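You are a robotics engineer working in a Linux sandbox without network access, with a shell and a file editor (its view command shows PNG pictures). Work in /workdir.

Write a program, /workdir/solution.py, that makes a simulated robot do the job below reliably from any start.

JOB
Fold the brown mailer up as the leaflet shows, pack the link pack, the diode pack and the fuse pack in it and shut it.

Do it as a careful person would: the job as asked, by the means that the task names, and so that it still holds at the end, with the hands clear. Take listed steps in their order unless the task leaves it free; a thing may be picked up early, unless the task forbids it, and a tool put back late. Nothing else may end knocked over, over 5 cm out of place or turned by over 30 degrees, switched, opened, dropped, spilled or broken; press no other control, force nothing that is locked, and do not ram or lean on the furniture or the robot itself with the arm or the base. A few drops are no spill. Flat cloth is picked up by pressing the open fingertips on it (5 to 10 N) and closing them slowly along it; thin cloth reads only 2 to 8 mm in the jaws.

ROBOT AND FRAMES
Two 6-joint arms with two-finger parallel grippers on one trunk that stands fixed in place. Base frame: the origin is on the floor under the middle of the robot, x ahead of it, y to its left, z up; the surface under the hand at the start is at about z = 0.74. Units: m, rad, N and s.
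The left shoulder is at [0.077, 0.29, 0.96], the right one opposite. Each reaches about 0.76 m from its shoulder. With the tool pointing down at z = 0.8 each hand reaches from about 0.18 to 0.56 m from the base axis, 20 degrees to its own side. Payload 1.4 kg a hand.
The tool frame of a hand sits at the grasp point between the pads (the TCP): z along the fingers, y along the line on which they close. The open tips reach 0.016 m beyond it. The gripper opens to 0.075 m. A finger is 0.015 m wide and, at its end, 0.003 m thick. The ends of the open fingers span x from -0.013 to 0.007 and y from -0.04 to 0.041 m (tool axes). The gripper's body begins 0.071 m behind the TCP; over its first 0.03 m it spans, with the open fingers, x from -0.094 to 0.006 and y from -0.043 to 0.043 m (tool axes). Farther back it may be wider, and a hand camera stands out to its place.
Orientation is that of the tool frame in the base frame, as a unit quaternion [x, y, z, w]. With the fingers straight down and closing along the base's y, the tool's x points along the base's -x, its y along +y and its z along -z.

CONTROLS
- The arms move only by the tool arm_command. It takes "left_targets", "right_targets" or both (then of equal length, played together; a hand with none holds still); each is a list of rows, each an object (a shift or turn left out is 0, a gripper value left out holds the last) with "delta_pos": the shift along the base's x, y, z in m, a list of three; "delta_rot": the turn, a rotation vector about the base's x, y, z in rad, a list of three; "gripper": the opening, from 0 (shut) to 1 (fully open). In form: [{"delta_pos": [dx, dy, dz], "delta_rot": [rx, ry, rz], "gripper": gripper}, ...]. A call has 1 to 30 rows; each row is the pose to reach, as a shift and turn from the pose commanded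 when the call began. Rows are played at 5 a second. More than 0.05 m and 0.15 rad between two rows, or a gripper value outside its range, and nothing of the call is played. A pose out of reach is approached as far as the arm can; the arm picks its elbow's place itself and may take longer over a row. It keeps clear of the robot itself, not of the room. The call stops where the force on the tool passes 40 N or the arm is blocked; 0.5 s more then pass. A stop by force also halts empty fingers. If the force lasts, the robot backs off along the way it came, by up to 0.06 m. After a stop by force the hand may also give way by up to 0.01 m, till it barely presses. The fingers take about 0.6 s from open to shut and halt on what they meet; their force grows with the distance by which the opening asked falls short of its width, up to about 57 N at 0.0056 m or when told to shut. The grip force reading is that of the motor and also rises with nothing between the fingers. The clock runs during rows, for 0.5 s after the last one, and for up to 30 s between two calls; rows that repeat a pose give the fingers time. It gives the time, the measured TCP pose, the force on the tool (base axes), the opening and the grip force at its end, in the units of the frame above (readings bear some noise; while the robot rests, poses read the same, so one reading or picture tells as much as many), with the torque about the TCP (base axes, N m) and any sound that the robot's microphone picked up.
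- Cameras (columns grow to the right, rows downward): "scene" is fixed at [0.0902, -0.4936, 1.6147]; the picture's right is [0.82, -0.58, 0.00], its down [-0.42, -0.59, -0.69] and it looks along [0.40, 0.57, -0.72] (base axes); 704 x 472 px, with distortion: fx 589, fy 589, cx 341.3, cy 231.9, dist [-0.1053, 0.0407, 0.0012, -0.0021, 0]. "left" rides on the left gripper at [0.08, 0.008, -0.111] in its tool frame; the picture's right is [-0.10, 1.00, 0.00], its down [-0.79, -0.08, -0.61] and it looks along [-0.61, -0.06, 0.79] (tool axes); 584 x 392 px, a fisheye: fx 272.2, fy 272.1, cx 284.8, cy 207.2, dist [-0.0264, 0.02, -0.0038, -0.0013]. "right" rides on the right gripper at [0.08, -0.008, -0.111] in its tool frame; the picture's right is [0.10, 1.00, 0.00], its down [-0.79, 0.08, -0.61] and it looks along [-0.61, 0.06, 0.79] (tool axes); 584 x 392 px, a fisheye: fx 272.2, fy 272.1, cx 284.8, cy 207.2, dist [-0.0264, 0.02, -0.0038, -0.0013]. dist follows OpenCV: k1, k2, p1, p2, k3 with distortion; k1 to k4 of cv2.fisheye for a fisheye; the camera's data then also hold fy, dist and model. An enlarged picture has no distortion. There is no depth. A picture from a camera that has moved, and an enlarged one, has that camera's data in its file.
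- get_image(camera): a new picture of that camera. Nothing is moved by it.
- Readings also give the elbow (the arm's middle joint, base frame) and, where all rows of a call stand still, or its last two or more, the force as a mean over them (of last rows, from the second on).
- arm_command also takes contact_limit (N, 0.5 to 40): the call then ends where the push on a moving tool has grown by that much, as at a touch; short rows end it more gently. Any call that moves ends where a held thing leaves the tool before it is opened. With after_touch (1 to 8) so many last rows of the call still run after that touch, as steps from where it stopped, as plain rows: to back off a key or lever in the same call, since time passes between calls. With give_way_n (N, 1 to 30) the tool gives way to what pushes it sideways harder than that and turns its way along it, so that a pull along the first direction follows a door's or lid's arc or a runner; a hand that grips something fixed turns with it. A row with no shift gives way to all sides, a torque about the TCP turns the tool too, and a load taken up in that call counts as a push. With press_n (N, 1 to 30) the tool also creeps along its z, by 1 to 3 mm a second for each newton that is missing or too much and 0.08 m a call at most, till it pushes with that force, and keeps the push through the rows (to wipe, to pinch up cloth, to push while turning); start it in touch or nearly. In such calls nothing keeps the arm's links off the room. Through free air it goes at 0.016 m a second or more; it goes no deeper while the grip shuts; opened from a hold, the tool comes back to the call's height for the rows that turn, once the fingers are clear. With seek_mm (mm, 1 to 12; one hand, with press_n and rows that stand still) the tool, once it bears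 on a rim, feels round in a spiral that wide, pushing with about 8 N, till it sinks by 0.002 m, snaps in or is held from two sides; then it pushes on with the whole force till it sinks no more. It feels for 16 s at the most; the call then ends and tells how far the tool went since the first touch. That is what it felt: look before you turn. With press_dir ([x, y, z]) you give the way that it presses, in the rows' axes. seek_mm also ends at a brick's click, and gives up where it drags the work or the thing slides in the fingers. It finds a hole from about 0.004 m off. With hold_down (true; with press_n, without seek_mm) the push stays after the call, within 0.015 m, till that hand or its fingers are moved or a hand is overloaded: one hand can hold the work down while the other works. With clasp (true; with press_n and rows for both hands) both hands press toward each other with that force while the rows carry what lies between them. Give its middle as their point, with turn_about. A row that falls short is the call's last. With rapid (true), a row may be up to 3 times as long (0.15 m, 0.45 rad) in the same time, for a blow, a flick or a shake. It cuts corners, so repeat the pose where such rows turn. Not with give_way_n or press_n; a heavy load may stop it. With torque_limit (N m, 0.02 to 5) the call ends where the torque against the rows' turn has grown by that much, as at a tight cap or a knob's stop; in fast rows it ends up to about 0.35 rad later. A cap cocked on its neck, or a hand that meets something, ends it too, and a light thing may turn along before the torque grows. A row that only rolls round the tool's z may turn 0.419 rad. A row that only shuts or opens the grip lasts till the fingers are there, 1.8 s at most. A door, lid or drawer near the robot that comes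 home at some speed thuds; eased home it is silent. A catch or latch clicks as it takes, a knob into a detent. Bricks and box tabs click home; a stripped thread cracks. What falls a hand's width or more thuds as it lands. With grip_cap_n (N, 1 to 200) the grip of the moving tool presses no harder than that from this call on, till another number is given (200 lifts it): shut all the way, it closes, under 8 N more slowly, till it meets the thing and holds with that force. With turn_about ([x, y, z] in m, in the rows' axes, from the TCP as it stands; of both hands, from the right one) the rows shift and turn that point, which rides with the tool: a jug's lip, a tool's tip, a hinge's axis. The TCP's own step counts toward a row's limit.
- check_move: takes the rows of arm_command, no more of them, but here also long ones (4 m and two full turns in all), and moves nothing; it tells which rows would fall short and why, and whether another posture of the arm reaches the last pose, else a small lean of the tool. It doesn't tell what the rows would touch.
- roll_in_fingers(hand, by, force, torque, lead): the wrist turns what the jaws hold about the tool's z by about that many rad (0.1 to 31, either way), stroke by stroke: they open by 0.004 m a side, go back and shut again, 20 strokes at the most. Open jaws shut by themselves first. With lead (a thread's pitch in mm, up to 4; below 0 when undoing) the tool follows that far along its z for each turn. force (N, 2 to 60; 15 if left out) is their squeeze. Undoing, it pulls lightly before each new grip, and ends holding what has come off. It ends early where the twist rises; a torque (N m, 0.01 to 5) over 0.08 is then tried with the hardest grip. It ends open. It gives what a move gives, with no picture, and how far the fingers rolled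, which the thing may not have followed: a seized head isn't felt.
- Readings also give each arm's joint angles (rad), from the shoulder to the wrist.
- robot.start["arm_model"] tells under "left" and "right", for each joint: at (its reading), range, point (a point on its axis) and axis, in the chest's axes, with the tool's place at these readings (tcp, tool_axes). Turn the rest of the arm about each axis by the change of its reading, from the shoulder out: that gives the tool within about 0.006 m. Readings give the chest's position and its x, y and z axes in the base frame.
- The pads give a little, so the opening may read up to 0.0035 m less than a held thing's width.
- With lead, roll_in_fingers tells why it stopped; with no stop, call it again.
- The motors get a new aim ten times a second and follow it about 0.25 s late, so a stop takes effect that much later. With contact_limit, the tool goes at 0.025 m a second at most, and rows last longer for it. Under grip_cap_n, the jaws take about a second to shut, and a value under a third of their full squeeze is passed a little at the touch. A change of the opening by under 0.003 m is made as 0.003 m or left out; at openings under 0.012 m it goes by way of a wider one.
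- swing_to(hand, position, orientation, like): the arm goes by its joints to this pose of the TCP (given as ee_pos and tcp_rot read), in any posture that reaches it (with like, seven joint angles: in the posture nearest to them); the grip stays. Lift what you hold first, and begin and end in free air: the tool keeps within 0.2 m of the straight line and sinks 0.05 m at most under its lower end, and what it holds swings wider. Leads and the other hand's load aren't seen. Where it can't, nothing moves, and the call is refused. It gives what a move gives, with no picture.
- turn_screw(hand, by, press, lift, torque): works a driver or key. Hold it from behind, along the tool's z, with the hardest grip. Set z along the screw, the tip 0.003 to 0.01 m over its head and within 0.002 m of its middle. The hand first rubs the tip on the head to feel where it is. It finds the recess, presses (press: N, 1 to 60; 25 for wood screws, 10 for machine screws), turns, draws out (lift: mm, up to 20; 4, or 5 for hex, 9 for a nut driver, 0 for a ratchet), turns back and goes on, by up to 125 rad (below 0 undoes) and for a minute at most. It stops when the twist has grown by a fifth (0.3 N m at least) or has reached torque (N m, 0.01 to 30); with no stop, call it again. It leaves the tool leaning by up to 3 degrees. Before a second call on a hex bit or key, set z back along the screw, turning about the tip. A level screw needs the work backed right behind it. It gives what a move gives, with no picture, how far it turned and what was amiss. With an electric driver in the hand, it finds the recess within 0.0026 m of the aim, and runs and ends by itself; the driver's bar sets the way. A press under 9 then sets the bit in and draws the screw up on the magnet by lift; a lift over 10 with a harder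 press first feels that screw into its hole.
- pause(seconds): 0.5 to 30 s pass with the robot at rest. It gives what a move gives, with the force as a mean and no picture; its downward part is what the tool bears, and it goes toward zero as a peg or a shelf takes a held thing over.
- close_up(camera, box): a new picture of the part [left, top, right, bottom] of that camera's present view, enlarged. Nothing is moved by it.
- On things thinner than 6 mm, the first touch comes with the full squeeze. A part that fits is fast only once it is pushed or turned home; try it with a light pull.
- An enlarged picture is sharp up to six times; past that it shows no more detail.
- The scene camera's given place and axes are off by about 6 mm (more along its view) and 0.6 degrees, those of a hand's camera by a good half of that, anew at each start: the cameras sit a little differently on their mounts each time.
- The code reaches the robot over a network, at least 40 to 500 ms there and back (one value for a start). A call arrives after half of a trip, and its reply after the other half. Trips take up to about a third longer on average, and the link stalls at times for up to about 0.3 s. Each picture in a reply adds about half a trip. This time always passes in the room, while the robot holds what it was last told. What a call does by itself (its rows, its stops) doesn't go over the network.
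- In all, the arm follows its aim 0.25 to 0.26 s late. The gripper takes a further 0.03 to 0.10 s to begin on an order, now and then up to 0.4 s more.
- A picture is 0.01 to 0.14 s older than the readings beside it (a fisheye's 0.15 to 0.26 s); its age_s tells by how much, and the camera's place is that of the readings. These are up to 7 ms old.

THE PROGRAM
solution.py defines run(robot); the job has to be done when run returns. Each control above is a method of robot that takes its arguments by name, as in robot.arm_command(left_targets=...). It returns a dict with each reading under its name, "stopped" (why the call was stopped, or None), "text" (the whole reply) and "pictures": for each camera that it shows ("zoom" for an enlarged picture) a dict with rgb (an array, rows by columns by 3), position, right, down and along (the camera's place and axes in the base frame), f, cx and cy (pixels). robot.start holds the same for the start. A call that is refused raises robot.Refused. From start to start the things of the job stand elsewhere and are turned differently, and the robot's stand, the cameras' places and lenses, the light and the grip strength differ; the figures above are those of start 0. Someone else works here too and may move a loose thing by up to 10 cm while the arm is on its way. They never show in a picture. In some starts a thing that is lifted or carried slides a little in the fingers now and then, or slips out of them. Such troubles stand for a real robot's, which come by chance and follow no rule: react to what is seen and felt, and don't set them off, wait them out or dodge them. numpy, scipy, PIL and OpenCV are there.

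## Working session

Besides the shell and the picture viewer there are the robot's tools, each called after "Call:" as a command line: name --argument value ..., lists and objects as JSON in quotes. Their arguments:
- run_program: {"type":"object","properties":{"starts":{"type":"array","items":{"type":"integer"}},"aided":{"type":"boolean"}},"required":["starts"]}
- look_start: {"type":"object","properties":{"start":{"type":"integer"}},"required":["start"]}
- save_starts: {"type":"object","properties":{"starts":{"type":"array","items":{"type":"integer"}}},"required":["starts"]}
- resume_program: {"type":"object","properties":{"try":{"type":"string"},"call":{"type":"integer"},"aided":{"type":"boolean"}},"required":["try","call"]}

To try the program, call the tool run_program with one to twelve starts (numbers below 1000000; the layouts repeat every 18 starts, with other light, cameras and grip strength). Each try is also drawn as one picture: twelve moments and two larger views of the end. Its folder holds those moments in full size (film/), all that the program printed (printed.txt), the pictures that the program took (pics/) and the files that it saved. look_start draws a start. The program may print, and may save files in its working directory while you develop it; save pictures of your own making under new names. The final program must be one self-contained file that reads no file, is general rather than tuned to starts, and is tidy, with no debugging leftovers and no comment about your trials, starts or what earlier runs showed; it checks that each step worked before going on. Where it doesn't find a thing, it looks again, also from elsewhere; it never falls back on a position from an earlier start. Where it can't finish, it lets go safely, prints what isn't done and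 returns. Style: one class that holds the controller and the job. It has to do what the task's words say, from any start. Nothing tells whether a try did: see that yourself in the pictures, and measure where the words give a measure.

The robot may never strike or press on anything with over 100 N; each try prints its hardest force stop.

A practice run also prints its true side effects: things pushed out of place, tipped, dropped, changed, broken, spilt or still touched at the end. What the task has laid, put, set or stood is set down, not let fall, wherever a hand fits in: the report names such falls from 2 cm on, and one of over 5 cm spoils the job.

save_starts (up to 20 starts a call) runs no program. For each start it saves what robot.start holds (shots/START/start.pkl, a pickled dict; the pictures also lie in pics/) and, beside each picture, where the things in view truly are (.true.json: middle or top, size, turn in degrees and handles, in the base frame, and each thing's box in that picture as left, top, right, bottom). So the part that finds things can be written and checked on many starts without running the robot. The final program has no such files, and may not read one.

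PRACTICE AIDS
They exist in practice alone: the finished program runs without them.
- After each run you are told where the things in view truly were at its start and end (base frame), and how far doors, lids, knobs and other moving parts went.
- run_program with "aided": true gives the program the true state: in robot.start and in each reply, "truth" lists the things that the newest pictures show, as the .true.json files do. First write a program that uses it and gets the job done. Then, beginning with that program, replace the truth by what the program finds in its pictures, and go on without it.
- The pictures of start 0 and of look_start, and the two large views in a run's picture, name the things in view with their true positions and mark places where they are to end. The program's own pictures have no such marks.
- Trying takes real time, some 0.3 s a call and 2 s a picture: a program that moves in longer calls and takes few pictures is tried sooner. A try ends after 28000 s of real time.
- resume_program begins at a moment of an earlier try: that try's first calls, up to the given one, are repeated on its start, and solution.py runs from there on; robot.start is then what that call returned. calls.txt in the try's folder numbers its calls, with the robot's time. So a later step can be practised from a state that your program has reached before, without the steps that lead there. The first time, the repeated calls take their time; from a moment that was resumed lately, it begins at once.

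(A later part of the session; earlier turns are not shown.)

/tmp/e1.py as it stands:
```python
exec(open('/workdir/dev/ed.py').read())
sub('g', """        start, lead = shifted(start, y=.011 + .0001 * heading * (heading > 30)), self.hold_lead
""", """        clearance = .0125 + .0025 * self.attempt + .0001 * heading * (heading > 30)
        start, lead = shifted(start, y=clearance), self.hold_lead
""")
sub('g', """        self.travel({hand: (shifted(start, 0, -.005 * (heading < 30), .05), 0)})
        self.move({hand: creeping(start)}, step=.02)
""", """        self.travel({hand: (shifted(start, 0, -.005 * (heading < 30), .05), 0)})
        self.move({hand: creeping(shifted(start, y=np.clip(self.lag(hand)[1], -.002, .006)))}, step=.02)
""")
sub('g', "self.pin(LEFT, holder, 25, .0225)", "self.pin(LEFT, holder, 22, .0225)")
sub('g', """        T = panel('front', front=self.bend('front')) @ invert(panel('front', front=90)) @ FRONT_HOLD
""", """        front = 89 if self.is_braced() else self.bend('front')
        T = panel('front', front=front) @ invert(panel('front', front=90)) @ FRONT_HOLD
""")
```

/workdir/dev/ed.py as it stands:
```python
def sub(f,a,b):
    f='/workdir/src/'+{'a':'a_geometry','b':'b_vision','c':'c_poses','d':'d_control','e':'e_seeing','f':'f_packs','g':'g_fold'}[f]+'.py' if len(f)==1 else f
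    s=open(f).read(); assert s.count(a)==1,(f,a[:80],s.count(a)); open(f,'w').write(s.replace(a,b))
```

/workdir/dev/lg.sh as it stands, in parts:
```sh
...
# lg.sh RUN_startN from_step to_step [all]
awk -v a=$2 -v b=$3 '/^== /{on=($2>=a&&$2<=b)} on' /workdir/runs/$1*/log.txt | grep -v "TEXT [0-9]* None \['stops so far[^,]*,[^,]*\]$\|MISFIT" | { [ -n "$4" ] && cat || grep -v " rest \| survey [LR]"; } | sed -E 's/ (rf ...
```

```bash
cd /workdir; for r in 083_start131 081_start77 083_start127; do echo $r; python3 dev/lg.py $r 5 6 all | cut -c1-170 | tail -22; done; diff <(sed -n '/def raise_front/,/def fork_wing/p' src_081/g_fold.py) <(sed -n '/def raise_front/,/def fork_wing/p' src/g_fold.py)
```

```text
083_start131
103 pinch_up R(-88,69,1)e(0,5,-0)g64f[-6,1,18] box(-0,-1)0
104 pinch_up R(-90,66,4)e(-2,2,-2)g63f[-5,2,16] front=15
105 pinch_up R(-79,65,23)e(-0,1,-3)g60f[-8,2,18] front=54
106 pinch_up R(-88,61,71)e(2,-3,7)g75f[0,1,-4] front=24
107 rest R(-48,208,152)e(2,-2,12)g30f[3,-3,1]
108 rest R(-53,211,135)e(-3,1,-5)g0.0f[0,0,2]
109 rest R(-49,211,145)e(1,1,5)g0.0f[1,2,3]
LOC v30 [ 0.338  0.089 -1.05 ] 0.3s 1.00 off(-1,0)0.2
== 6 raise the front wall call 110 t 198
111 raise_front R(-94,60,72)e(-0,4,2)g75f[-2,5,0] L(36,47,59)e(-4,2,-4)g22f[-4,1,0] box(-1,0)0
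112 pin L(26,48,-2)e(-14,3,-5)g21f[-2,2,32]
113 raise_front R(-95,59,13)e(-1,3,3)g75f[0,0,3] box(-1,-1)0
114 raise_front R(-8,53,51)e(2,-2,5)g45f[-7,2,2] front=120
115 raise_front R(4,53,41)e(3,-2,4)g44f[-7,4,6] front=136 lfe=-2 rfe=-2
116 raise_front R(7,54,34)e(-2,-1,7)g44f[-4,5,12] front=143 lfe=-15 rfe=-15
117 raise_front R(9,54,33)e(0,-1,6)g44f[-5,5,15] front=145 lfe=-22 rfe=-22
119 raise_front R(-56,74,110)e(4,-3,12)g44f[2,-5,0] front=88 lfe=-14 rfe=-14
120 unpin L(30,48,89)e(3,-1,2)g22f[0,-1,-4]
121 rest L(-48,212,145)e(2,2,5)g0.0f[3,0,3] R(-47,210,151)e(3,0,11)g0.0f[4,-4,0]
122 rest R(-53,209,134)e(-3,-1,-6)g0.0f[2,1,2]
123 rest R(-48,212,142)e(2,2,2)g0.0f[1,0,2]
LOC v31 [ 0.338  0.089 -0.828] 0.5s 0.99 off(-1,-1)0.0 lfe=-14/-14 rfe=-14/-14
081_start77
84 pinch_up R(-97,61,42)e(-7,1,-4)g75f[-3,5,1] box(1,-1)-1
85 pinch_up R(-98,63,8)e(-7,3,-5)g75f[0,1,2]
86 pinch_up R(-96,65,5)e(-6,5,-1)g74f[-4,5,22]
87 pinch_up R(-93,66,3)e(2,2,1)g74f[-2,-3,12]
88 pinch_up R(-86,67,1)e(4,3,1)g60f[-8,2,24]
89 pinch_up R(-89,66,3)e(1,2,-3)g60f[-6,3,22] front=4
90 pinch_up R(-78,64,22)e(2,-0,-2)g60f[-6,3,22] front=43
91 pinch_up R(-98,63,62)e(-5,-1,-2)g74f[0,1,-3] box(-3,-2)-1 front=16
92 rest R(-51,209,143)e(-1,-1,3)g26f[4,-3,1]
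LOC v29 [ 0.332  0.091 -3.508] 0.3s 0.98 off(-1,-0)-0.2
== 6 raise the front wall call 93 t 164
94 raise_front R(-97,60,63)e(-3,4,-7)g75f[-2,5,1] L(36,45,59)e(-4,0,-4)g22f[-5,0,0] box(-1,-0)-0
95 pin L(25,47,-2)e(-15,2,-5)g22f[-4,2,33]
96 raise_front R(-93,56,5)e(2,0,-5)g75f[-1,-1,2]
97 raise_front R(-11,53,45)e(-0,-2,-1)g44f[-7,3,4] box(1,-1)1 front=116
98 raise_front R(2,52,37)e(1,-3,-0)g44f[-7,2,5] front=135
99 raise_front R(6,53,32)e(-3,-2,5)g45f[-10,4,11] front=141 lfe=-11 rfe=-11
100 raise_front R(6,53,30)e(-3,-2,3)g45f[-9,5,12] front=143 lfe=-16 rfe=-16
102 raise_front R(-60,72,101)e(-1,-6,3)g44f[1,-4,-1] front=86 lfe=-10 rfe=-10
103 unpin L(28,48,86)e(1,0,-0)g22f[-1,0,-4]
104 rest L(-51,212,142)e(-1,2,2)g0.0f[4,0,1] R(-51,209,143)e(-1,-1,3)g0.0f[4,-4,1]
LOC v30 [ 0.334  0.09  -2.498] 0.6s 0.98 off(-1,-1)-0.2 lfe=-10/-9 rfe=-10/-9
083_start127
82 pinch_up R(-92,63,42)e(-2,3,-4)g74f[-3,4,2] box(1,1)-1
83 pinch_up R(-93,62,10)e(-2,2,-3)g74f[2,-1,3]
84 pinch_up R(-92,60,5)e(-2,0,-1)g74f[-2,1,20]
85 pinch_up R(-92,62,3)e(1,1,2)g74f[4,-3,11]
86 pinch_up R(-91,64,1)e(-2,4,0)g65f[-7,2,24] box(-1,0)-1
87 pinch_up R(-91,62,4)e(-3,2,-2)g64f[-7,1,22] box(0,0)-1 front=6
88 pinch_up R(-79,64,22)e(-1,4,-4)g60f[-8,2,20] front=46
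89 pinch_up R(-86,60,64)e(3,-1,0)g74f[-1,1,-3] front=18
90 rest R(-47,211,144)e(3,1,4)g23f[4,-2,2]
LOC v29 [0.337 0.045 0.478] 0.2s 0.98 off(-1,2)-0.4
== 6 raise the front wall call 91 t 157
92 raise_front R(-96,61,65)e(-2,5,-5)g75f[-3,4,1] L(38,47,60)e(-2,2,-3)g22f[-5,2,1] box(-1,2)-0
93 pin L(29,52,-6)e(-11,7,-9)g21f[-1,2,27]
94 raise_front R(-95,58,8)e(-1,2,-3)g75f[1,0,4]
95 raise_front R(-12,53,45)e(-1,-2,-1)g46f[-9,2,3] box(0,2)1 front=116
96 raise_front R(0,54,36)e(-1,-1,-0)g46f[-9,1,5] front=135
97 raise_front R(3,54,31)e(-6,-1,4)g46f[-10,3,10] front=141 lfe=-11 rfe=-11
98 raise_front R(5,54,30)e(-4,-1,3)g46f[-9,2,12] front=143 lfe=-16 rfe=-16
100 raise_front R(-56,71,105)e(4,-7,8)g45f[1,-4,0] front=86 lfe=-10 rfe=-10
101 unpin L(32,52,84)e(2,-1,2)g22f[1,0,-4]
102 rest L(-47,211,145)e(3,1,5)g0.0f[3,-2,2] R(-49,212,143)e(1,2,3)g0.0f[-1,-1,-4]
LOC v30 [0.338 0.047 1.199] 0.5s 0.99 off(-1,1)-0.1 lfe=-10/-10 rfe=-10/-10
8c8
<         self.pin(LEFT, holder, 25, .0225)
---
>         self.pin(LEFT, holder, 22, .0225)
13c13,14
<             self.move({RIGHT: (front_push(angle)[0], .045, force * min(1, 13 / np.linalg.norm(force)))}, .006, hold=1)
---
>             force *= min(1, 13 / np.linalg.norm(force))
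>             self.move({RIGHT: (front_push(angle)[0], .045, force)}, step=.006, hold=1)
```

```bash
cd /workdir; cat > /tmp/t11.py <<'EOF'
import re,glob,numpy as np,collections
first=[]; seqs=[]
for f in sorted(glob.glob('/workdir/runs/0[78]*/log.txt')):
    run=f.split('/')[3]
    if run<'077': continue
    step=''; cur=None; site=''
    for l in open(f):
        if l.startswith('== '): step=l.split()[1]
        if l.startswith('  site'): site=l[7:22]
        m=re.match(r'\s+(\d+) t\d+ rest (.*?) box',l)
        if not m: 
            if cur:
                for h,s in cur.items():
                    first.append((run,step,h,s[0]))
                    if len(s)>1: seqs.append((run,site,step,h,s))
            cur=None; continue
        cur=cur or {}
        for h,p,e in re.findall(r'([LR])\((\S+?)\)e\((\S+?)\)',m[2]):
            p=np.array(p.split(','),float); e=np.array(e.split(','),float)
            if np.linalg.norm(p-e-[-50,210,140])<3: cur.setdefault(h,[]).append(tuple(int(v) for v in e))
E=np.array([f[3] for f in first]); print(len(E),'mean',E.mean(0),'sd',E.std(0),'z hist',sorted(collections.Counter(E[:,2].tolist()).items()))
print(len(seqs))
for s in seqs[:110]: print(s[0],s[1].strip(),s[2],s[3],*s[4])
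EOF
python3 /tmp/t11.py
```

```text
2551 mean [0.58016464 0.17208938 3.43120345] sd [2.59294918 2.84124938 3.1316142 ] z hist [(-34, 1), (-28, 1), (-9, 1), (-8, 1), (-7, 3), (-6, 6), (-5, 6), (-4, 16), (-3, 11), (-2, 29), (-1, 65), (0, 137), (1, 198), (2, 276), (3, 357), (4, 624), (5, 569), (6, 166), (7, 20), (8, 12), (9, 10), (10, 9), (11, 11), (12, 9), (13, 2), (18, 2), (21, 2), (23, 1), (24, 1), (25, 2), (29, 1), (38, 1), (68, 1)]
107
077_start41 [0.34 0.09 0. 2 L (10, 0, 18) (1, -3, 5)
077_start41 [0.34 0.09 0. 2 R (8, -13, 25) (0, -1, 5)
077_start41 [0.34 0.09 0. 2 R (0, -10, 12) (-1, 0, 2)
077_start41 [0.34 0.09 0. 6 R (-2, 6, -2) (-3, 5, -2)
077_start41 [0.34 0.09 0. 8 R (3, -5, 7) (-1, 0, 2)
077_start41 [0.34 0.09 0. 17 R (-5, 0, -4) (-5, 10, -5)
077_start41 [0.34 0.09 0. 17 R (5, -4, 10) (0, 0, 4)
077_start41 [0.34 0.09 0. 17 R (4, -3, 12) (0, 0, 7)
077_start42 [0.34 0.09 0. 12 R (-6, 5, 0) (-1, 0, 3)
077_start42 [0.34 0.09 0. 12 L (7, -39, 68) (10, 3, 14)
077_start42 [0.34 0.09 0. 12 L (2, 2, 11) (0, 1, 7)
077_start42 [0.34 0.09 0. 12 L (0, -4, -5) (0, -1, -5)
077_start42 [0.34 0.09 0. 12 R (3, -4, -2) (0, 0, -3)
077_start44 [0.352 0.045 0. 13 R (-9, 4, -2) (-7, 4, -2)
077_start44 [0.352 0.045 0. 13 R (7, -5, 4) (-4, 1, 2)
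077_start49 [0.376 0.055 0. 13 R (-6, 4, -2) (-6, 3, -2)
077_start49 [0.376 0.055 0. 13 R (6, -4, 6) (-2, 0, 3)
077_start49 [0.376 0.055 0. 13 R (-4, 4, -6) (-3, 3, -5)
077_start52 [0.376 0.055 0. 13 R (-6, 6, 0) (-3, 5, 0)
079_start44  13 R (-11, 3, -3) (-4, 1, -1)
080_start41 [0.34 0.09 0. 2 L (10, -1, 18) (1, -3, 5)
080_start41 [0.34 0.09 0. 2 R (5, -15, 25) (0, 0, 4)
080_start41 [0.34 0.09 0. 2 R (2, -4, 9) (1, -1, 5)
080_start46 [0.376 0.055 0. 20 L (47, 24, 38) (-42, -14, -30)
080_start46 [0.376 0.055 0. 20 L (-49, -23, -34) (-11, -5, -5)
080_start46 [0.376 0.055 0. 20 L (9, 10, 7) (3, 0, 4)
080_start46 [0.376 0.055 0. 20 R (-3, 7, 2) (-2, 3, 3)
080_start46 [0.376 0.055 0. 20 L (8, 0, 12) (3, 0, 7)
080_start46 [0.376 0.055 0. 20 R (3, -2, 10) (1, -1, 8)
080_start49 [0.376 0.055 0. 11 L (-8, 1, 2) (-1, -1, 3)
080_start49 [0.376 0.055 0. 13 R (-6, 2, -2) (-6, 3, -2)
080_start49 [0.376 0.055 0. 19 L (-4, 4, -3) (-4, 1, -3)
080_start53 [0.376 0.055 0. 20 L (4, 8, 3) (-4, 3, 1)
080_start53 [0.376 0.055 0. 20 L (2, 1, 13) (1, -1, 8)
080_start53 [0.376 0.055 0. 20 R (5, 1, 11) (2, -3, 10)
080_start53 [0.376 0.055 0. 20 L (3, 3, 10) (0, 0, 7)
080_start53 [0.376 0.055 0. 20 R (5, 0, 10) (2, -2, 8)
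080_start60 [0.34 0.09 0. 1 R (-11, 1, 23) (-2, -4, 12)
080_start60 [0.34 0.09 0. 5 R (-2, -5, 12) (3, 2, 9)
080_start60 [0.34 0.09 0. 14 L (-4, 3, -4) (-5, -3, -5)
080_start60 [0.34 0.09 0. 14 R (-2, -1, -6) (-4, 0, -7)
080_start60 [0.34 0.09 0. 14 R (1, -3, 11) (2, 2, 9)
080_start60 [0.34 0.09 0. 17 R (1, 3, -5) (0, 1, -4)
080_start61 [0.38 0.09 0. 20 L (4, 2, 10) (4, 2, 10)
080_start61 [0.38 0.09 0. 20 L (-4, 1, -4) (-2, 1, -4)
080_start66 [0.38 0.06 0. 8 R (6, -3, 7) (1, 0, 4)
080_start66 [0.38 0.06 0. 8 R (-6, 3, 0) (-5, 3, 1)
080_start69 [0.34  0.085 0. 17 R (3, 1, 11) (1, 0, 8)
080_start69 [0.34  0.085 0. 17 R (2, -1, 11) (1, 0, 8)
081_start73 [0.34 0.05 0. 13 R (-8, 7, -2) (-6, 4, -2)
081_start73 [0.34 0.05 0. 13 R (4, -7, 4) (5, -4, 6)
081_start75 [0.376 0.055 0. 20 R (-4, 7, -1) (-6, 2, -1)
081_start77 [0.34 0.09 0. 2 L (6, -1, 11) (1, -1, 6)
081_start77 [0.34 0.09 0. 2 R (8, -13, 24) (1, 0, 6)
081_start78 [0.34  0.085 0. 15 L (6, -4, 21) (2, -4, 13)
081_start79 [0.38 0.09 0. 13 R (-6, 4, -2) (-5, 4, -1)
081_start79 [0.38 0.09 0. 17 R (-1, 1, -4) (-1, 2, -5)
081_start81 [0.376 0.05  0. 8 R (-6, 5, 1) (-4, 3, 2)
081_start81 [0.376 0.05  0. 8 R (6, -4, 5) (6, 1, 5)
081_start82 [0.376 0.055 0. 13 R (-4, 3, -2) (-5, 2, -2)
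081_start82 [0.376 0.055 0. 20 L (-4, 1, -7) (-4, 0, -6)
081_start82 [0.376 0.055 0. 20 R (-5, -4, -4) (-2, 1, -4)
081_start82 [0.376 0.055 0. 20 R (5, 6, 10) (3, 3, 9)
081_start82 [0.376 0.055 0. 20 L (2, 0, 11) (2, 0, 9)
081_start82 [0.376 0.055 0. 20 R (-4, -4, -4) (-4, -1, -4)
081_start82 [0.376 0.055 0. 20 R (5, 0, 10) (1, 1, 7)
081_start82 [0.376 0.055 0. 20 R (-4, 0, -4) (-4, 0, -5)
081_start82 [0.376 0.055 0. 20 L (-2, 0, -5) (-4, 0, -7)
081_start84 [0.38 0.06 0. 19 L (-7, 0, 0) (-7, 1, 0)
081_start84 [0.38 0.06 0. 20 L (1, 1, -5) (2, -1, -4)
081_start84 [0.38 0.06 0. 20 R (-3, -3, -2) (-1, 0, -2)
081_start84 [0.38 0.06 0. 20 L (4, -1, 11) (2, -1, 9)
081_start84 [0.38 0.06 0. 20 R (10, 3, 12) (4, 3, 8)
081_start84 [0.38 0.06 0. 20 R (-8, -3, -7) (-6, 0, -6)
081_start85 [0.376 0.055 0. 20 L (-3, 1, -8) (-3, -1, -7)
081_start85 [0.376 0.055 0. 20 R (-3, 1, -6) (-2, 2, -6)
081_start85 [0.376 0.055 0. 20 R (2, 0, 10) (1, 0, 10)
081_start85 [0.376 0.055 0. 20 R (-3, 0, -4) (-2, 0, -4)
081_start89 [0.372 0.055 0. 20 L (-3, 2, -6) (-3, -1, -4)
081_start89 [0.372 0.055 0. 20 L (2, 2, 11) (1, -2, 9)
081_start89 [0.372 0.055 0. 20 L (-3, -1, -6) (-3, 0, -6)
082_start108 [0.36  0.065 0. 13 R (-5, 4, -2) (-5, 4, -2)
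082_start114 [0.34 0.09 0. 20 R (-3, 3, -3) (-7, 5, -4)
082_start115 [0.38 0.09 0. 6 L (-6, 5, -4) (-6, 3, -3)
082_start116 [0.352 0.045 0. 13 R (-7, 5, -2) (-7, 4, -2)
082_start118 [0.376 0.055 0. 7 L (-3, 1, -5) (-3, 1, -4)
082_start118 [0.376 0.055 0. 7 L (21, -30, 29) (9, 1, 12)
082_start118 [0.376 0.055 0. 7 R (48, -90, -28) (14, 0, -8)
082_start118 [0.376 0.055 0. 7 L (4, 2, 11) (1, 1, 7)
082_start120 [0.38 0.06 0. 14 R (-4, -3, -4) (-3, 0, -3)
082_start120 [0.38 0.06 0. 14 R (5, 4, 13) (3, 2, 11)
082_start121 [0.376 0.055 0. 16 L (-9, 2, -9) (-8, -1, -8)
083_start127 [0.34 0.05 0. 13 R (-8, 6, -2) (5, -7, 4) (0, 3, 3)
083_start131 [0.34 0.09 0. 2 L (6, -2, 10) (0, 3, 4)
083_start131 [0.34 0.09 0. 2 R (7, -10, 21) (-5, -3, -4) (2, 2, 1)
083_start131 [0.34 0.09 0. 4 R (4, 3, 9) (-5, -2, -5) (1, 2, 4)
083_start131 [0.34 0.09 0. 5 R (4, 2, 12) (-1, 0, -6) (0, -1, 4)
083_start131 [0.34 0.09 0. 5 R (2, -2, 12) (-3, 1, -5) (1, 1, 5)
083_start131 [0.34 0.09 0. 6 R (3, 0, 11) (-3, -1, -6) (2, 2, 2)
083_start131 [0.34 0.09 0. 8 R (3, 1, 12) (-2, -1, -7) (-1, 0, 5)
083_start131 [0.34 0.09 0. 8 R (3, 1, 12) (-1, -1, 9) (2, 0, 8)
083_start131 [0.34 0.09 0. 8 R (-2, 2, -4) (5, 0, 9) (-1, -2, 5)
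083_start135 [0.376 0.055 0. 6 L (-5, 6, -3) (1, -2, 3)
083_start135 [0.376 0.055 0. 12 L (-3, -4, -6) (3, 1, 12) (-1, 1, 2)
083_start138 [0.38 0.06 0. 13 R (7, -4, 9) (-7, 5, -1) (0, -2, 3)
083_start143 [0.372 0.055 0. 20 L (-4, -1, -7) (2, 3, 13) (2, 1, 3)
083_start143 [0.372 0.055 0. 20 R (-2, 0, -5) (4, 2, 12) (0, 0, 2)
```

```bash
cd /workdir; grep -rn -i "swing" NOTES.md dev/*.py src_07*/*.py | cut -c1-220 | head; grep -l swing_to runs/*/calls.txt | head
```

```text
dev/an1.py:24:        print(f' j{j+1} dead={c[0]:.4f} bias={c[1]:.4f} res={res.std():.4f} kp={k[0]:.1f} off={k[1]:.2f} tres={(tt-np.polyval(k,ee)).std():.3f}  swing|err|max={np.abs(TG[:,j]).max():.4f}')
dev/core.py:37:        s.qc[h] = q - s.off[h] - FLEX * grav(*fk(h, q, True)); s.swing(h, fk(h, s.qc[h]))
dev/dry.py:125:    def swing_to(s,hand,position,orientation,like=None):
dev/e1.py:4:    s.swing('right',pose([.25,-.42,1.0],DOWN)); s.swing('left',pose([.25,.42,1.0],DOWN)); s.show()
dev/e1.py:17:            s.swing('left',T)
dev/e13.py:4:    home=pose([.38,-.2,.9],DOWN); s.swing('right',home)
dev/e2.py:8:    s.swing('left',P(0.02,.075,.12,RL)); s.swing('right',P(-.14,-.06,.12,RR)); s.show()
dev/e3.py:5:    s.swing('right',park['right'])
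dev/e3.py:14:            try: s.swing(h,T)
dev/e3.py:17:            s.note('swing '+h)
runs/003_start10/calls.txt
runs/004_start10/calls.txt
runs/005_start0/calls.txt
runs/005_start4/calls.txt
runs/006_start0/calls.txt
runs/007_start0/calls.txt
runs/008_start0/calls.txt
runs/009_start0/calls.txt
runs/010_start0/calls.txt
runs/011_start0/calls.txt
```

```bash
cd /workdir; python3 dev/lg.py 083_start131 2 2 all | cut -c1-200; grep -h TEXT runs/08[0-3]*/log.txt | sed -e 's/TEXT [0-9]*//' -e 's/[-0-9.]\+/N/g' | cut -c1-150 | sort | uniq -c | sort -rn | head -12
```

```text
== 2 bring the blank call 39 t 59
40 bring L(409,279,71)e(1,-0,-2)g0.0f[-6,-1,-1] R(272,-44,71)e(-2,1,-2)g0.0f[-4,7,0]
LOC v19 [  0.341   0.163 -29.794] 0.1s 0.98 off(1,-1)-0.0
TEXT 43 None ["right hand out of reach, approached as far as the arm can: row 8 (row 8: the arm would meet the robot's body; sho
43 drag L(404,280,2)e(-4,1,-1)g0.0f[0,-2,8] R(271,-45,2)e(-3,1,-1)g0.0f[2,0,6] box(1,-1)-0
44 drag L(331,226,3)e(-9,1,-0)g0.0f[4,0,-2] R(342,50,3)e(2,5,-0)g0.0f[4,-5,-2] box(17,-51)19
45 drag L(330,226,2)e(-15,1,-1)g0.0f[-3,1,6] R(341,50,3)e(5,9,-0)g0.0f[5,-2,-2]
46 drag L(331,226,2)e(-20,1,-1)g0.0f[-5,-1,7] R(340,49,3)e(9,12,0)g0.0f[4,-1,0]
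47 drag L(337,223,71)e(6,-3,9)g0.0f[0,1,-2] R(347,43,79)e(7,-6,16)g0.0f[0,0,-3]
48 rest L(-44,208,150)e(6,-2,10)g0.0f[2,-1,2] R(-43,200,161)e(7,-10,21)g0.0f[4,-2,2] box(-10,21)-11
49 rest L(-50,213,144)e(-0,3,4)g0.0f[4,2,1]
50 rest R(-55,207,136)e(-5,-3,-4)g0.0f[0,0,3]
51 rest R(-48,212,141)e(2,2,1)g0.0f[2,1,3]
LOC v21 [  0.331   0.112 -10.5  ] 0.1s 1.00 off(-1,-1)-0.3
54 bring L(438,231,71)e(-4,3,-2)g0.0f[-6,1,-1] R(394,43,76)e(1,5,3)g0.0f[-8,4,0] box(-1,-1)-0
LOC v23 [  0.331   0.112 -10.446] 0.1s 1.00 off(-1,-1)-0.4
57 drag L(436,232,1)e(-6,4,-2)g0.0f[2,0,11] R(393,42,0)e(0,5,-3)g0.0f[4,-2,11]
58 drag L(430,228,2)e(2,3,-1)g0.0f[7,0,6] R(416,47,0)e(-12,2,-3)g0.0f[-11,3,7] box(7,-10)5
59 drag L(424,227,2)e(4,2,-1)g0.0f[7,1,5] R(429,49,0)e(-11,1,-3)g0.0f[-10,2,8] box(10,-17)9
60 drag L(423,229,2)e(5,2,-1)g0.0f[8,-1,5] R(430,48,1)e(-9,-1,-2)g0.0f[4,-6,4]
61 drag L(422,231,64)e(-1,2,2)g0.0f[0,1,-2] R(429,50,66)e(-1,1,5)g0.0f[0,0,-3]
62 rest L(-50,212,143)e(-0,2,3)g0.0f[4,-1,2] R(-46,211,148)e(4,1,8)g0.0f[4,-2,1] box(-3,4)-2
LOC v25 [ 0.339  0.094 -1.658] 0.1s 1.00 off(-1,-1)-0.2
     44    stopped in row N (right hand): the held thing left the tool; the commanded pose is now the ['stopped in row N (right hand): the held thing left the
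     33    stopped in row N (left hand): the held thing left the tool; the commanded pose is now the  ['stopped in row N (left hand): the held thing left the 
     17    stopped in row N (right hand): the held thing left the tool; the commanded pose is now th ['stopped in row N (right hand): the held thing left the 
      6    None ["right hand out of reach, approached as far as the arm can: row N (row N: the arm would meet the robot's body; short by N m and N rad)"]
      5    stopped in row N (left hand): the held thing left the tool; the commanded pose is now the ['stopped in row N (left hand): the held thing left the t
      5    stopped in row N (left hand): the force on the tool passed its limit at N N (the readings ['stopped in row N (left hand): the force on the tool pas
      3    stopped in row N (right hand): the force on the tool passed its limit at N N (the reading ['stopped in row N (right hand): the force on the tool pa
      2    stopped in row N (left hand): the arm was blocked (forearm on something outside); the com ['the left forearm leant on something, up to N N', 'stopp
      1    stopped in row N (left hand): the arm was blocked; the commanded pose is now the measured ['the left forearm leant on something, up to N N', 'stopp
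      1    stopped in row N (left hand): the arm was blocked; the commanded pose is now the measured ['stopped in row N (left hand): the arm was blocked; the 
      1    None ['right hand out of reach, approached as far as the arm can: row N (row N: the arm is stretched; short by N m and N rad)']
      1    None ['right hand out of reach, approached as far as the arm can: row N (row N: joint N at its end (N is at the shoulder); short by N m and N rad)'
```

```bash
cd /workdir; grep -n -A9 "def swing" dev/lib.py dev/core.py dev/dry.py | cut -c1-240; sed -n 30,40p dev/core.py | cut -c1-240; grep -l swing_to runs/*/calls.txt | tail -3; cat dev/e1.py | head -30 | cut -c1-200; grep -h "out of reach" runs/08[0-3]*/log.txt runs/077*/log.txt| cut -c1-260
```

```text
dev/lib.py:77:    def swing(s, h, T):
dev/lib.py-78-        q, e = ik(h, T)
dev/lib.py-79-        r = s.take(s.robot.swing_to(hand=h, position=T[:3, 3].tolist(), orientation=Rot.from_matrix(T[:3, :3]).as_quat().tolist(), like=np.insert(q, 2, 0).tolist()))
dev/lib.py-80-        s.cmd[h] = T.copy(); return r
dev/lib.py-81-    def go(s, left=None, right=None, step=.03, turn=.12, hold=0, **kw):
dev/lib.py-82-        """keys: list of pose or (pose, grip); both lists the same length"""
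dev/lib.py-83-        keys = {h: k for h, k in zip(HANDS, (left, right)) if k is not None}
dev/lib.py-84-        keys = {h: (k if isinstance(k, list) else [k]) for h, k in keys.items()}
dev/lib.py-85-        keys = {h: [x if isinstance(x, tuple) else (x, None) for x in k] for h, k in keys.items()}
dev/lib.py-86-        rows = {h: [] for h in keys}; cur = {h: s.cmd[h] for h in keys}
--
dev/dry.py:125:    def swing_to(s,hand,position,orientation,like=None):
dev/dry.py-126-        s.c[hand]=pose(position,Rot.from_quat(orientation).as_matrix()); s.qc[hand]=np.delete(like,2); s.goto(hand,s.c[hand]); s.t+=2; s.check(); return s.reply()
dev/dry.py-127-    def arm_command(s,left_targets=None,right_targets=None,**kw):
dev/dry.py-128-        rows={h:x for h,x in zip(HANDS,(left_targets,right_targets)) if x}; c0=dict(s.c); N=len(next(iter(rows.values())))
dev/dry.py-129-        for i in range(N):
dev/dry.py-130-            for h in rows:
dev/dry.py-131-                r=rows[h][i]; T=pose(c0[h][:3,3]+r['delta_pos'],rv(r['delta_rot'])@c0[h][:3,:3])
dev/dry.py-132-                assert np.linalg.norm(T[:3,3]-s.c[h][:3,3])<=.05 and np.linalg.norm(log(T[:3,:3]@s.c[h][:3,:3].T))<=.15
dev/dry.py-133-                s.c[h]=T; s.goto(h,T); s.g[h]=r.get('gripper',s.g[h])
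dev/dry.py-134-            s.t+=.2
    def load(s, h):
        q = s.q(h); T, P, A = fk(h, q, True); e = s.qc[h] - q + BIAS
        tau = KP * np.sign(e) * np.maximum(0, np.abs(e) - DEAD); J = np.cross(A, ap(T, TIP) - P[:6])
        w = 1 / (KP * DEAD)
        return s.B[:3, :3].T @ np.linalg.lstsq(J * w[:, None], tau * w, rcond=None)[0]
    def jump(s, h, T):
        T = s.B @ T; q, e = ik(h, T); assert e < 1e-3, ('unreachable', h, q, e)
        s.qc[h] = q - s.off[h] - FLEX * grav(*fk(h, q, True)); s.swing(h, fk(h, s.qc[h]))
        s.qa[h] = s.qtrue(h); s.aim[h] = fk(h, s.qa[h]); s.sg[h] = np.zeros(6); s.push[h] = np.zeros(3)
    def travel(s, left=None, right=None, hold=0, **kw): return s.move(left, right, step=.04, turn=.13, hold=hold, joint=True, **kw)
    def move(s, left=None, right=None, step=.012, turn=.08, hold=1, joint=False, **kw):
runs/051_start0/calls.txt
runs/052_start0/calls.txt
runs/070_start0/calls.txt
def run(robot):
    s=Base(robot); s.scene=robot.start['pictures']['scene']
    s.show()
    s.swing('right',pose([.25,-.42,1.0],DOWN)); s.swing('left',pose([.25,.42,1.0],DOWN)); s.show()
    B=s.boxpose()
    for i,(x,y) in enumerate([(-.05,.12),(-.05,-.12),(.18,.08),(.18,-.08)]):
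        s.zoom(ap(B,[x,y,0]),.09,f'blank{i}')
    s.zoom(ap(B,[0.08,0,0]),.22,f'blank_all')
    cam=s.scene['position']; p=np.array([.42,.1,.9]); v=p-cam; v/=np.linalg.norm(v)
    # look at the gripper square on: tool z at right angles to the view
    z=np.cross(v,np.cross([0,0,-1],v)); z/=np.linalg.norm(z)
    y=v; x=np.cross(y,z); R=np.c_[x,y,z]
    print(R)
    for k,(a,g) in enumerate([(0,1),(90,1),(90,0),(-90,0),(45,0)]):
        T=pose(p,R@rz(a)); print(ik('left',T))
        try:
            s.swing('left',T)
        except robot.Refused as e:
            print('refused',e); continue
        s.go(left=(T,g),hold=3); s.show(str(k),['left'])
        s.zoom(ap(T,[-.02,0,-.09]),.13,f'grip{k}'); s.zoom(ap(T,[-.0,0,-.02]),.05,f'tip{k}')
        if k in (0,2): s.pic('left',f'hand{k}')
  TEXT 43 None ["right hand out of reach, approached as far as the arm can: row 7 (row 7: the arm would meet the robot's body; short by 0.004 m and 0.0 rad)"]
  TEXT 56 None ["right hand out of reach, approached as far as the arm can: row 9 (row 9: the arm would meet the robot's body; short by 0.007 m and 0.017 rad)"]
  TEXT 31 None ['right hand out of reach, approached as far as the arm can: row 11 (row 11: the arm is stretched; short by 0.011 m and 0.0 rad)']
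  TEXT 96 None ["right hand out of reach, approached as far as the arm can: row 2 (row 2: the arm would meet the robot's body; short by 0.009 m and 0.035 rad)"]
  TEXT 43 None ["right hand out of reach, approached as far as the arm can: row 8 (row 8: the arm would meet the robot's body; short by 0.012 m and 0.017 rad)"]
  TEXT 164 None ["left hand out of reach, approached as far as the arm can: row 7 (row 7: the arm would meet the robot's body; short by 0.003 m and 0.0 rad)"]
  TEXT 167 None ["right hand out of reach, approached as far as the arm can: row 2 (row 2: the arm would meet the robot's body; short by 0.01 m and 0.035 rad)"]
  TEXT 175 None ['right hand out of reach, approached as far as the arm can: row 4 (row 4: joint 4 at its end (1 is at the shoulder); short by 0.008 m and 0.035 rad)']
  TEXT 43 None ["right hand out of reach, approached as far as the arm can: row 8 (row 8: the arm would meet the robot's body; short by 0.009 m and 0.017 rad)"]
  TEXT 43 None ["right hand out of reach, approached as far as the arm can: row 7 (row 7: the arm would meet the robot's body; short by 0.004 m and 0.0 rad)"]
  TEXT 56 None ["right hand out of reach, approached as far as the arm can: row 9 (row 9: the arm would meet the robot's body; short by 0.011 m and 0.017 rad)"]
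  TEXT 262 None ["left hand out of reach, approached as far as the arm can: row 2 (row 2: the arm would meet the robot's body; short by 0.005 m and 0.0 rad)"]
```

```bash
cd /workdir; for a in "077_start42 12" "080_start46 20" "080_start60 1" "081_start78 15" "082_start118 7" "080_start49 11" "083_start135 12" "083_start143 20" "083_start138 13"; do set -- $a; echo "# $a"; python3 dev/lg.py $1 $2 $2 all | grep -E "TEXT|rest|RECOVER" | cut -c1-150 | head -9; done
```

```text
# 077_start42 12
RECOVER the inner wall did not come down inside the ears
225 rest L(-48,209,145)e(2,-1,5)g12f[0,-3,-3]
RECOVER the inner wall did not come down inside the ears
241 rest L(-48,209,144)e(2,-1,4)g0.0f[0,-1,-3]
249 rest L(-48,212,145)e(2,2,5)g0.0f[5,1,0] box(-57,-14)-1 back=52
RECOVER the hold on the mailer was lost
254 rest L(-52,211,137)e(-2,1,-3)g0.0f[0,2,3] R(-56,215,140)e(-6,5,0)g0.0f[1,1,-2]
255 rest R(-51,210,143)e(-1,-0,3)g0.0f[-1,2,-3]
TEXT 262 None ["left hand out of reach, approached as far as the arm can: row 2 (row 2: the arm would meet the robot's body; sho
# 080_start46 20
372 rest L(-3,234,178)e(47,24,38)g34f[2,3,10] R(-51,214,141)e(-1,4,1)g0.0f[2,-1,-1] [link(472,196,818)-130,39] [diod(439,212,797)-130,39] [fuse(410,22
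373 rest L(-92,196,110)e(-42,-14,-30)g14f[-1,1,0] [link(352,83,751)145,0] [diod(383,119,751)145,0] [fuse(406,150,751)145,0] box(-45,63)-35 lt=93 li=87
386 rest L(-99,187,106)e(-49,-23,-34)g0.0f[4,-1,0] R(-51,216,141)e(-1,6,1)g0.0f[2,-2,0]
387 rest L(-61,205,135)e(-11,-5,-5)g0.0f[1,-1,-1]
400 rest L(-50,213,142)e(-0,3,2)g0.0f[5,0,1] R(-52,217,142)e(-2,7,2)g0.0f[1,-1,-1] [link(389,45,751)171,0] [diod(399,90,751)171,0] [fuse(402,129,751)1
413 rest L(-41,220,147)e(9,10,7)g18f[3,0,1] R(-53,217,142)e(-3,7,2)g0.0f[1,0,-1] [link(461,135,843)-142,58] [diod(435,146,810)-142,58] [fuse(413,156,7
414 rest L(-47,210,144)e(3,0,4)g2.5f[4,1,1] [link(452,90,846)-145,63] [diod(426,98,813)-145,63] [fuse(405,106,782)-144,63] box(58,30)80 tilt63 lid=5 t
415 rest R(-52,213,143)e(-2,3,3)g0.0f[-5,3,-2] box(58,31)81 tilt63
418 rest L(-73,180,169)e(-3,-10,-1)g2.5f[1,0,-4] R(-71,180,173)e(-1,-10,3)g0.0f[0,0,-3] [link(437,62,835)-137,53] [diod(415,78,801)-137,53] [fuse(397,
# 080_start60 1
30 rest R(-49,209,144)e(1,-1,4)g0.0f[4,-1,2]
TEXT 31 None ['right hand out of reach, approached as far as the arm can: row 11 (row 11: the arm is stretched; short by 0.011 m
33 rest R(-61,211,163)e(-11,1,23)g0.0f[4,-2,2]
34 rest R(-52,206,152)e(-2,-4,12)g0.0f[0,-1,3]
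37 rest R(-51,211,145)e(-1,1,5)g0.0f[5,-2,2]
46 rest R(-53,209,147)e(-3,-1,7)g0.0f[4,-2,2]
49 rest R(-54,208,145)e(-4,-2,5)g0.0f[5,-3,1]
# 081_start78 15
353 rest R(-49,210,141)e(1,-0,1)g0.0f[4,-2,0]
367 rest R(-50,210,142)e(-0,0,2)g14f[2,-4,0]
374 rest R(-50,207,141)e(-0,-3,1)g0.0f[4,-4,0]
378 rest R(-51,208,143)e(-1,-2,3)g0.0f[4,-4,2] box(49,26)24
TEXT 379 row 8 (left hand):  at 40 N (the readings
RECOVER stopped in row 8 (left hand): the force on the tool passed its limit at 40 N (the readings are from after the stop); the commanded pose is now
382 rest L(-44,206,161)e(6,-4,21)g0.0f[4,-2,2] R(-49,211,139)e(1,1,-1)g0.0f[0,-2,4] rw=-1
383 rest L(-48,206,153)e(2,-4,13)g0.0f[-1,-2,4]
391 rest R(-49,210,144)e(1,-0,4)g0.0f[3,-4,0]
# 082_start118 7
134 rest L(-49,211,145)e(1,1,5)g0.0f[5,2,1] lid=50
RECOVER the back wall did not come up
138 rest L(-51,211,137)e(-1,1,-3)g0.0f[-1,0,2] R(-47,209,145)e(3,-1,5)g0.0f[4,-1,0]
152 rest L(-49,211,144)e(1,1,4)g0.0f[4,1,2]
RECOVER the back wall did not come up
156 rest L(-53,211,135)e(-3,1,-5)g0.0f[-1,1,1] R(-50,211,136)e(-0,1,-4)g0.0f[-4,3,-2] front=89
157 rest L(-53,211,136)e(-3,1,-4)g0.0f[0,4,-2]
TEXT 164 None ["left hand out of reach, approached as far as the arm can: row 7 (row 7: the arm would meet the robot's body; sho
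TEXT 167 None ["right hand out of reach, approached as far as the arm can: row 2 (row 2: the arm would meet the robot's body; sh
# 080_start49 11
213 rest L(-58,211,142)e(-8,1,2)g0.0f[4,-1,1] box(-3,1)0
214 rest L(-51,209,143)e(-1,-1,3)g0.0f[0,0,0]
# 083_start135 12
RECOVER the inner wall did not come down inside the ears
216 rest L(-54,206,140)e(-4,-4,0)g0.0f[1,-2,-3]
224 rest L(-50,208,141)e(0,-2,1)g0.0f[5,1,1] box(0,1)-1
232 rest L(-50,208,143)e(0,-2,3)g0.0f[4,2,1]
RECOVER the inner wall did not come down inside the ears
248 rest L(-53,207,143)e(-3,-3,3)g0.0f[-1,-2,-4]
257 rest L(-51,206,144)e(-1,-4,4)g0.0f[4,-2,1]
265 rest L(-50,208,142)e(-0,-2,2)g0.0f[5,1,0]
273 rest L(-50,208,143)e(-0,-2,3)g0.0f[5,1,1] box(1,2)-1
# 083_start143 20
RECOVER the lid caught on the tray
411 rest L(-54,209,133)e(-4,-1,-7)g30f[0,0,3] R(-52,210,135)e(-2,0,-5)g0.0f[1,1,2]
412 rest L(-48,213,153)e(2,3,13)g0.0f[6,0,1]
413 rest L(-48,211,143)e(2,1,3)g0.0f[4,1,2]
414 rest R(-46,212,152)e(4,2,12)g0.0f[5,-1,0]
415 rest R(-50,210,142)e(0,-0,2)g0.0f[6,-2,1]
423 rest R(-53,208,142)e(-3,-2,2)g0.0f[2,-2,0]
436 rest L(-47,209,143)e(3,-1,3)g0.0f[5,0,0] lid=4
446 rest L(-47,212,142)e(3,2,2)g0.0f[4,0,1] lid=4
# 083_start138 13
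216 rest R(-47,211,144)e(3,1,4)g0.0f[5,-1,0] box(-4,0)-1
225 rest R(-43,206,149)e(7,-4,9)g0.0f[4,-3,1]
226 rest R(-57,215,139)e(-7,5,-1)g0.0f[6,-1,1]
227 rest R(-50,208,143)e(-0,-2,3)g0.0f[5,-1,1] box(-5,-1)-0
235 rest R(-51,210,142)e(-1,-0,2)g0.0f[6,-2,2]
TEXT 250 row 9 (right hand): the held thing left the tool
TEXT 253 row 5 (right hand): the held thing left the tool
259 rest R(-49,209,144)e(1,-1,4)g0.0f[4,-3,0]
```

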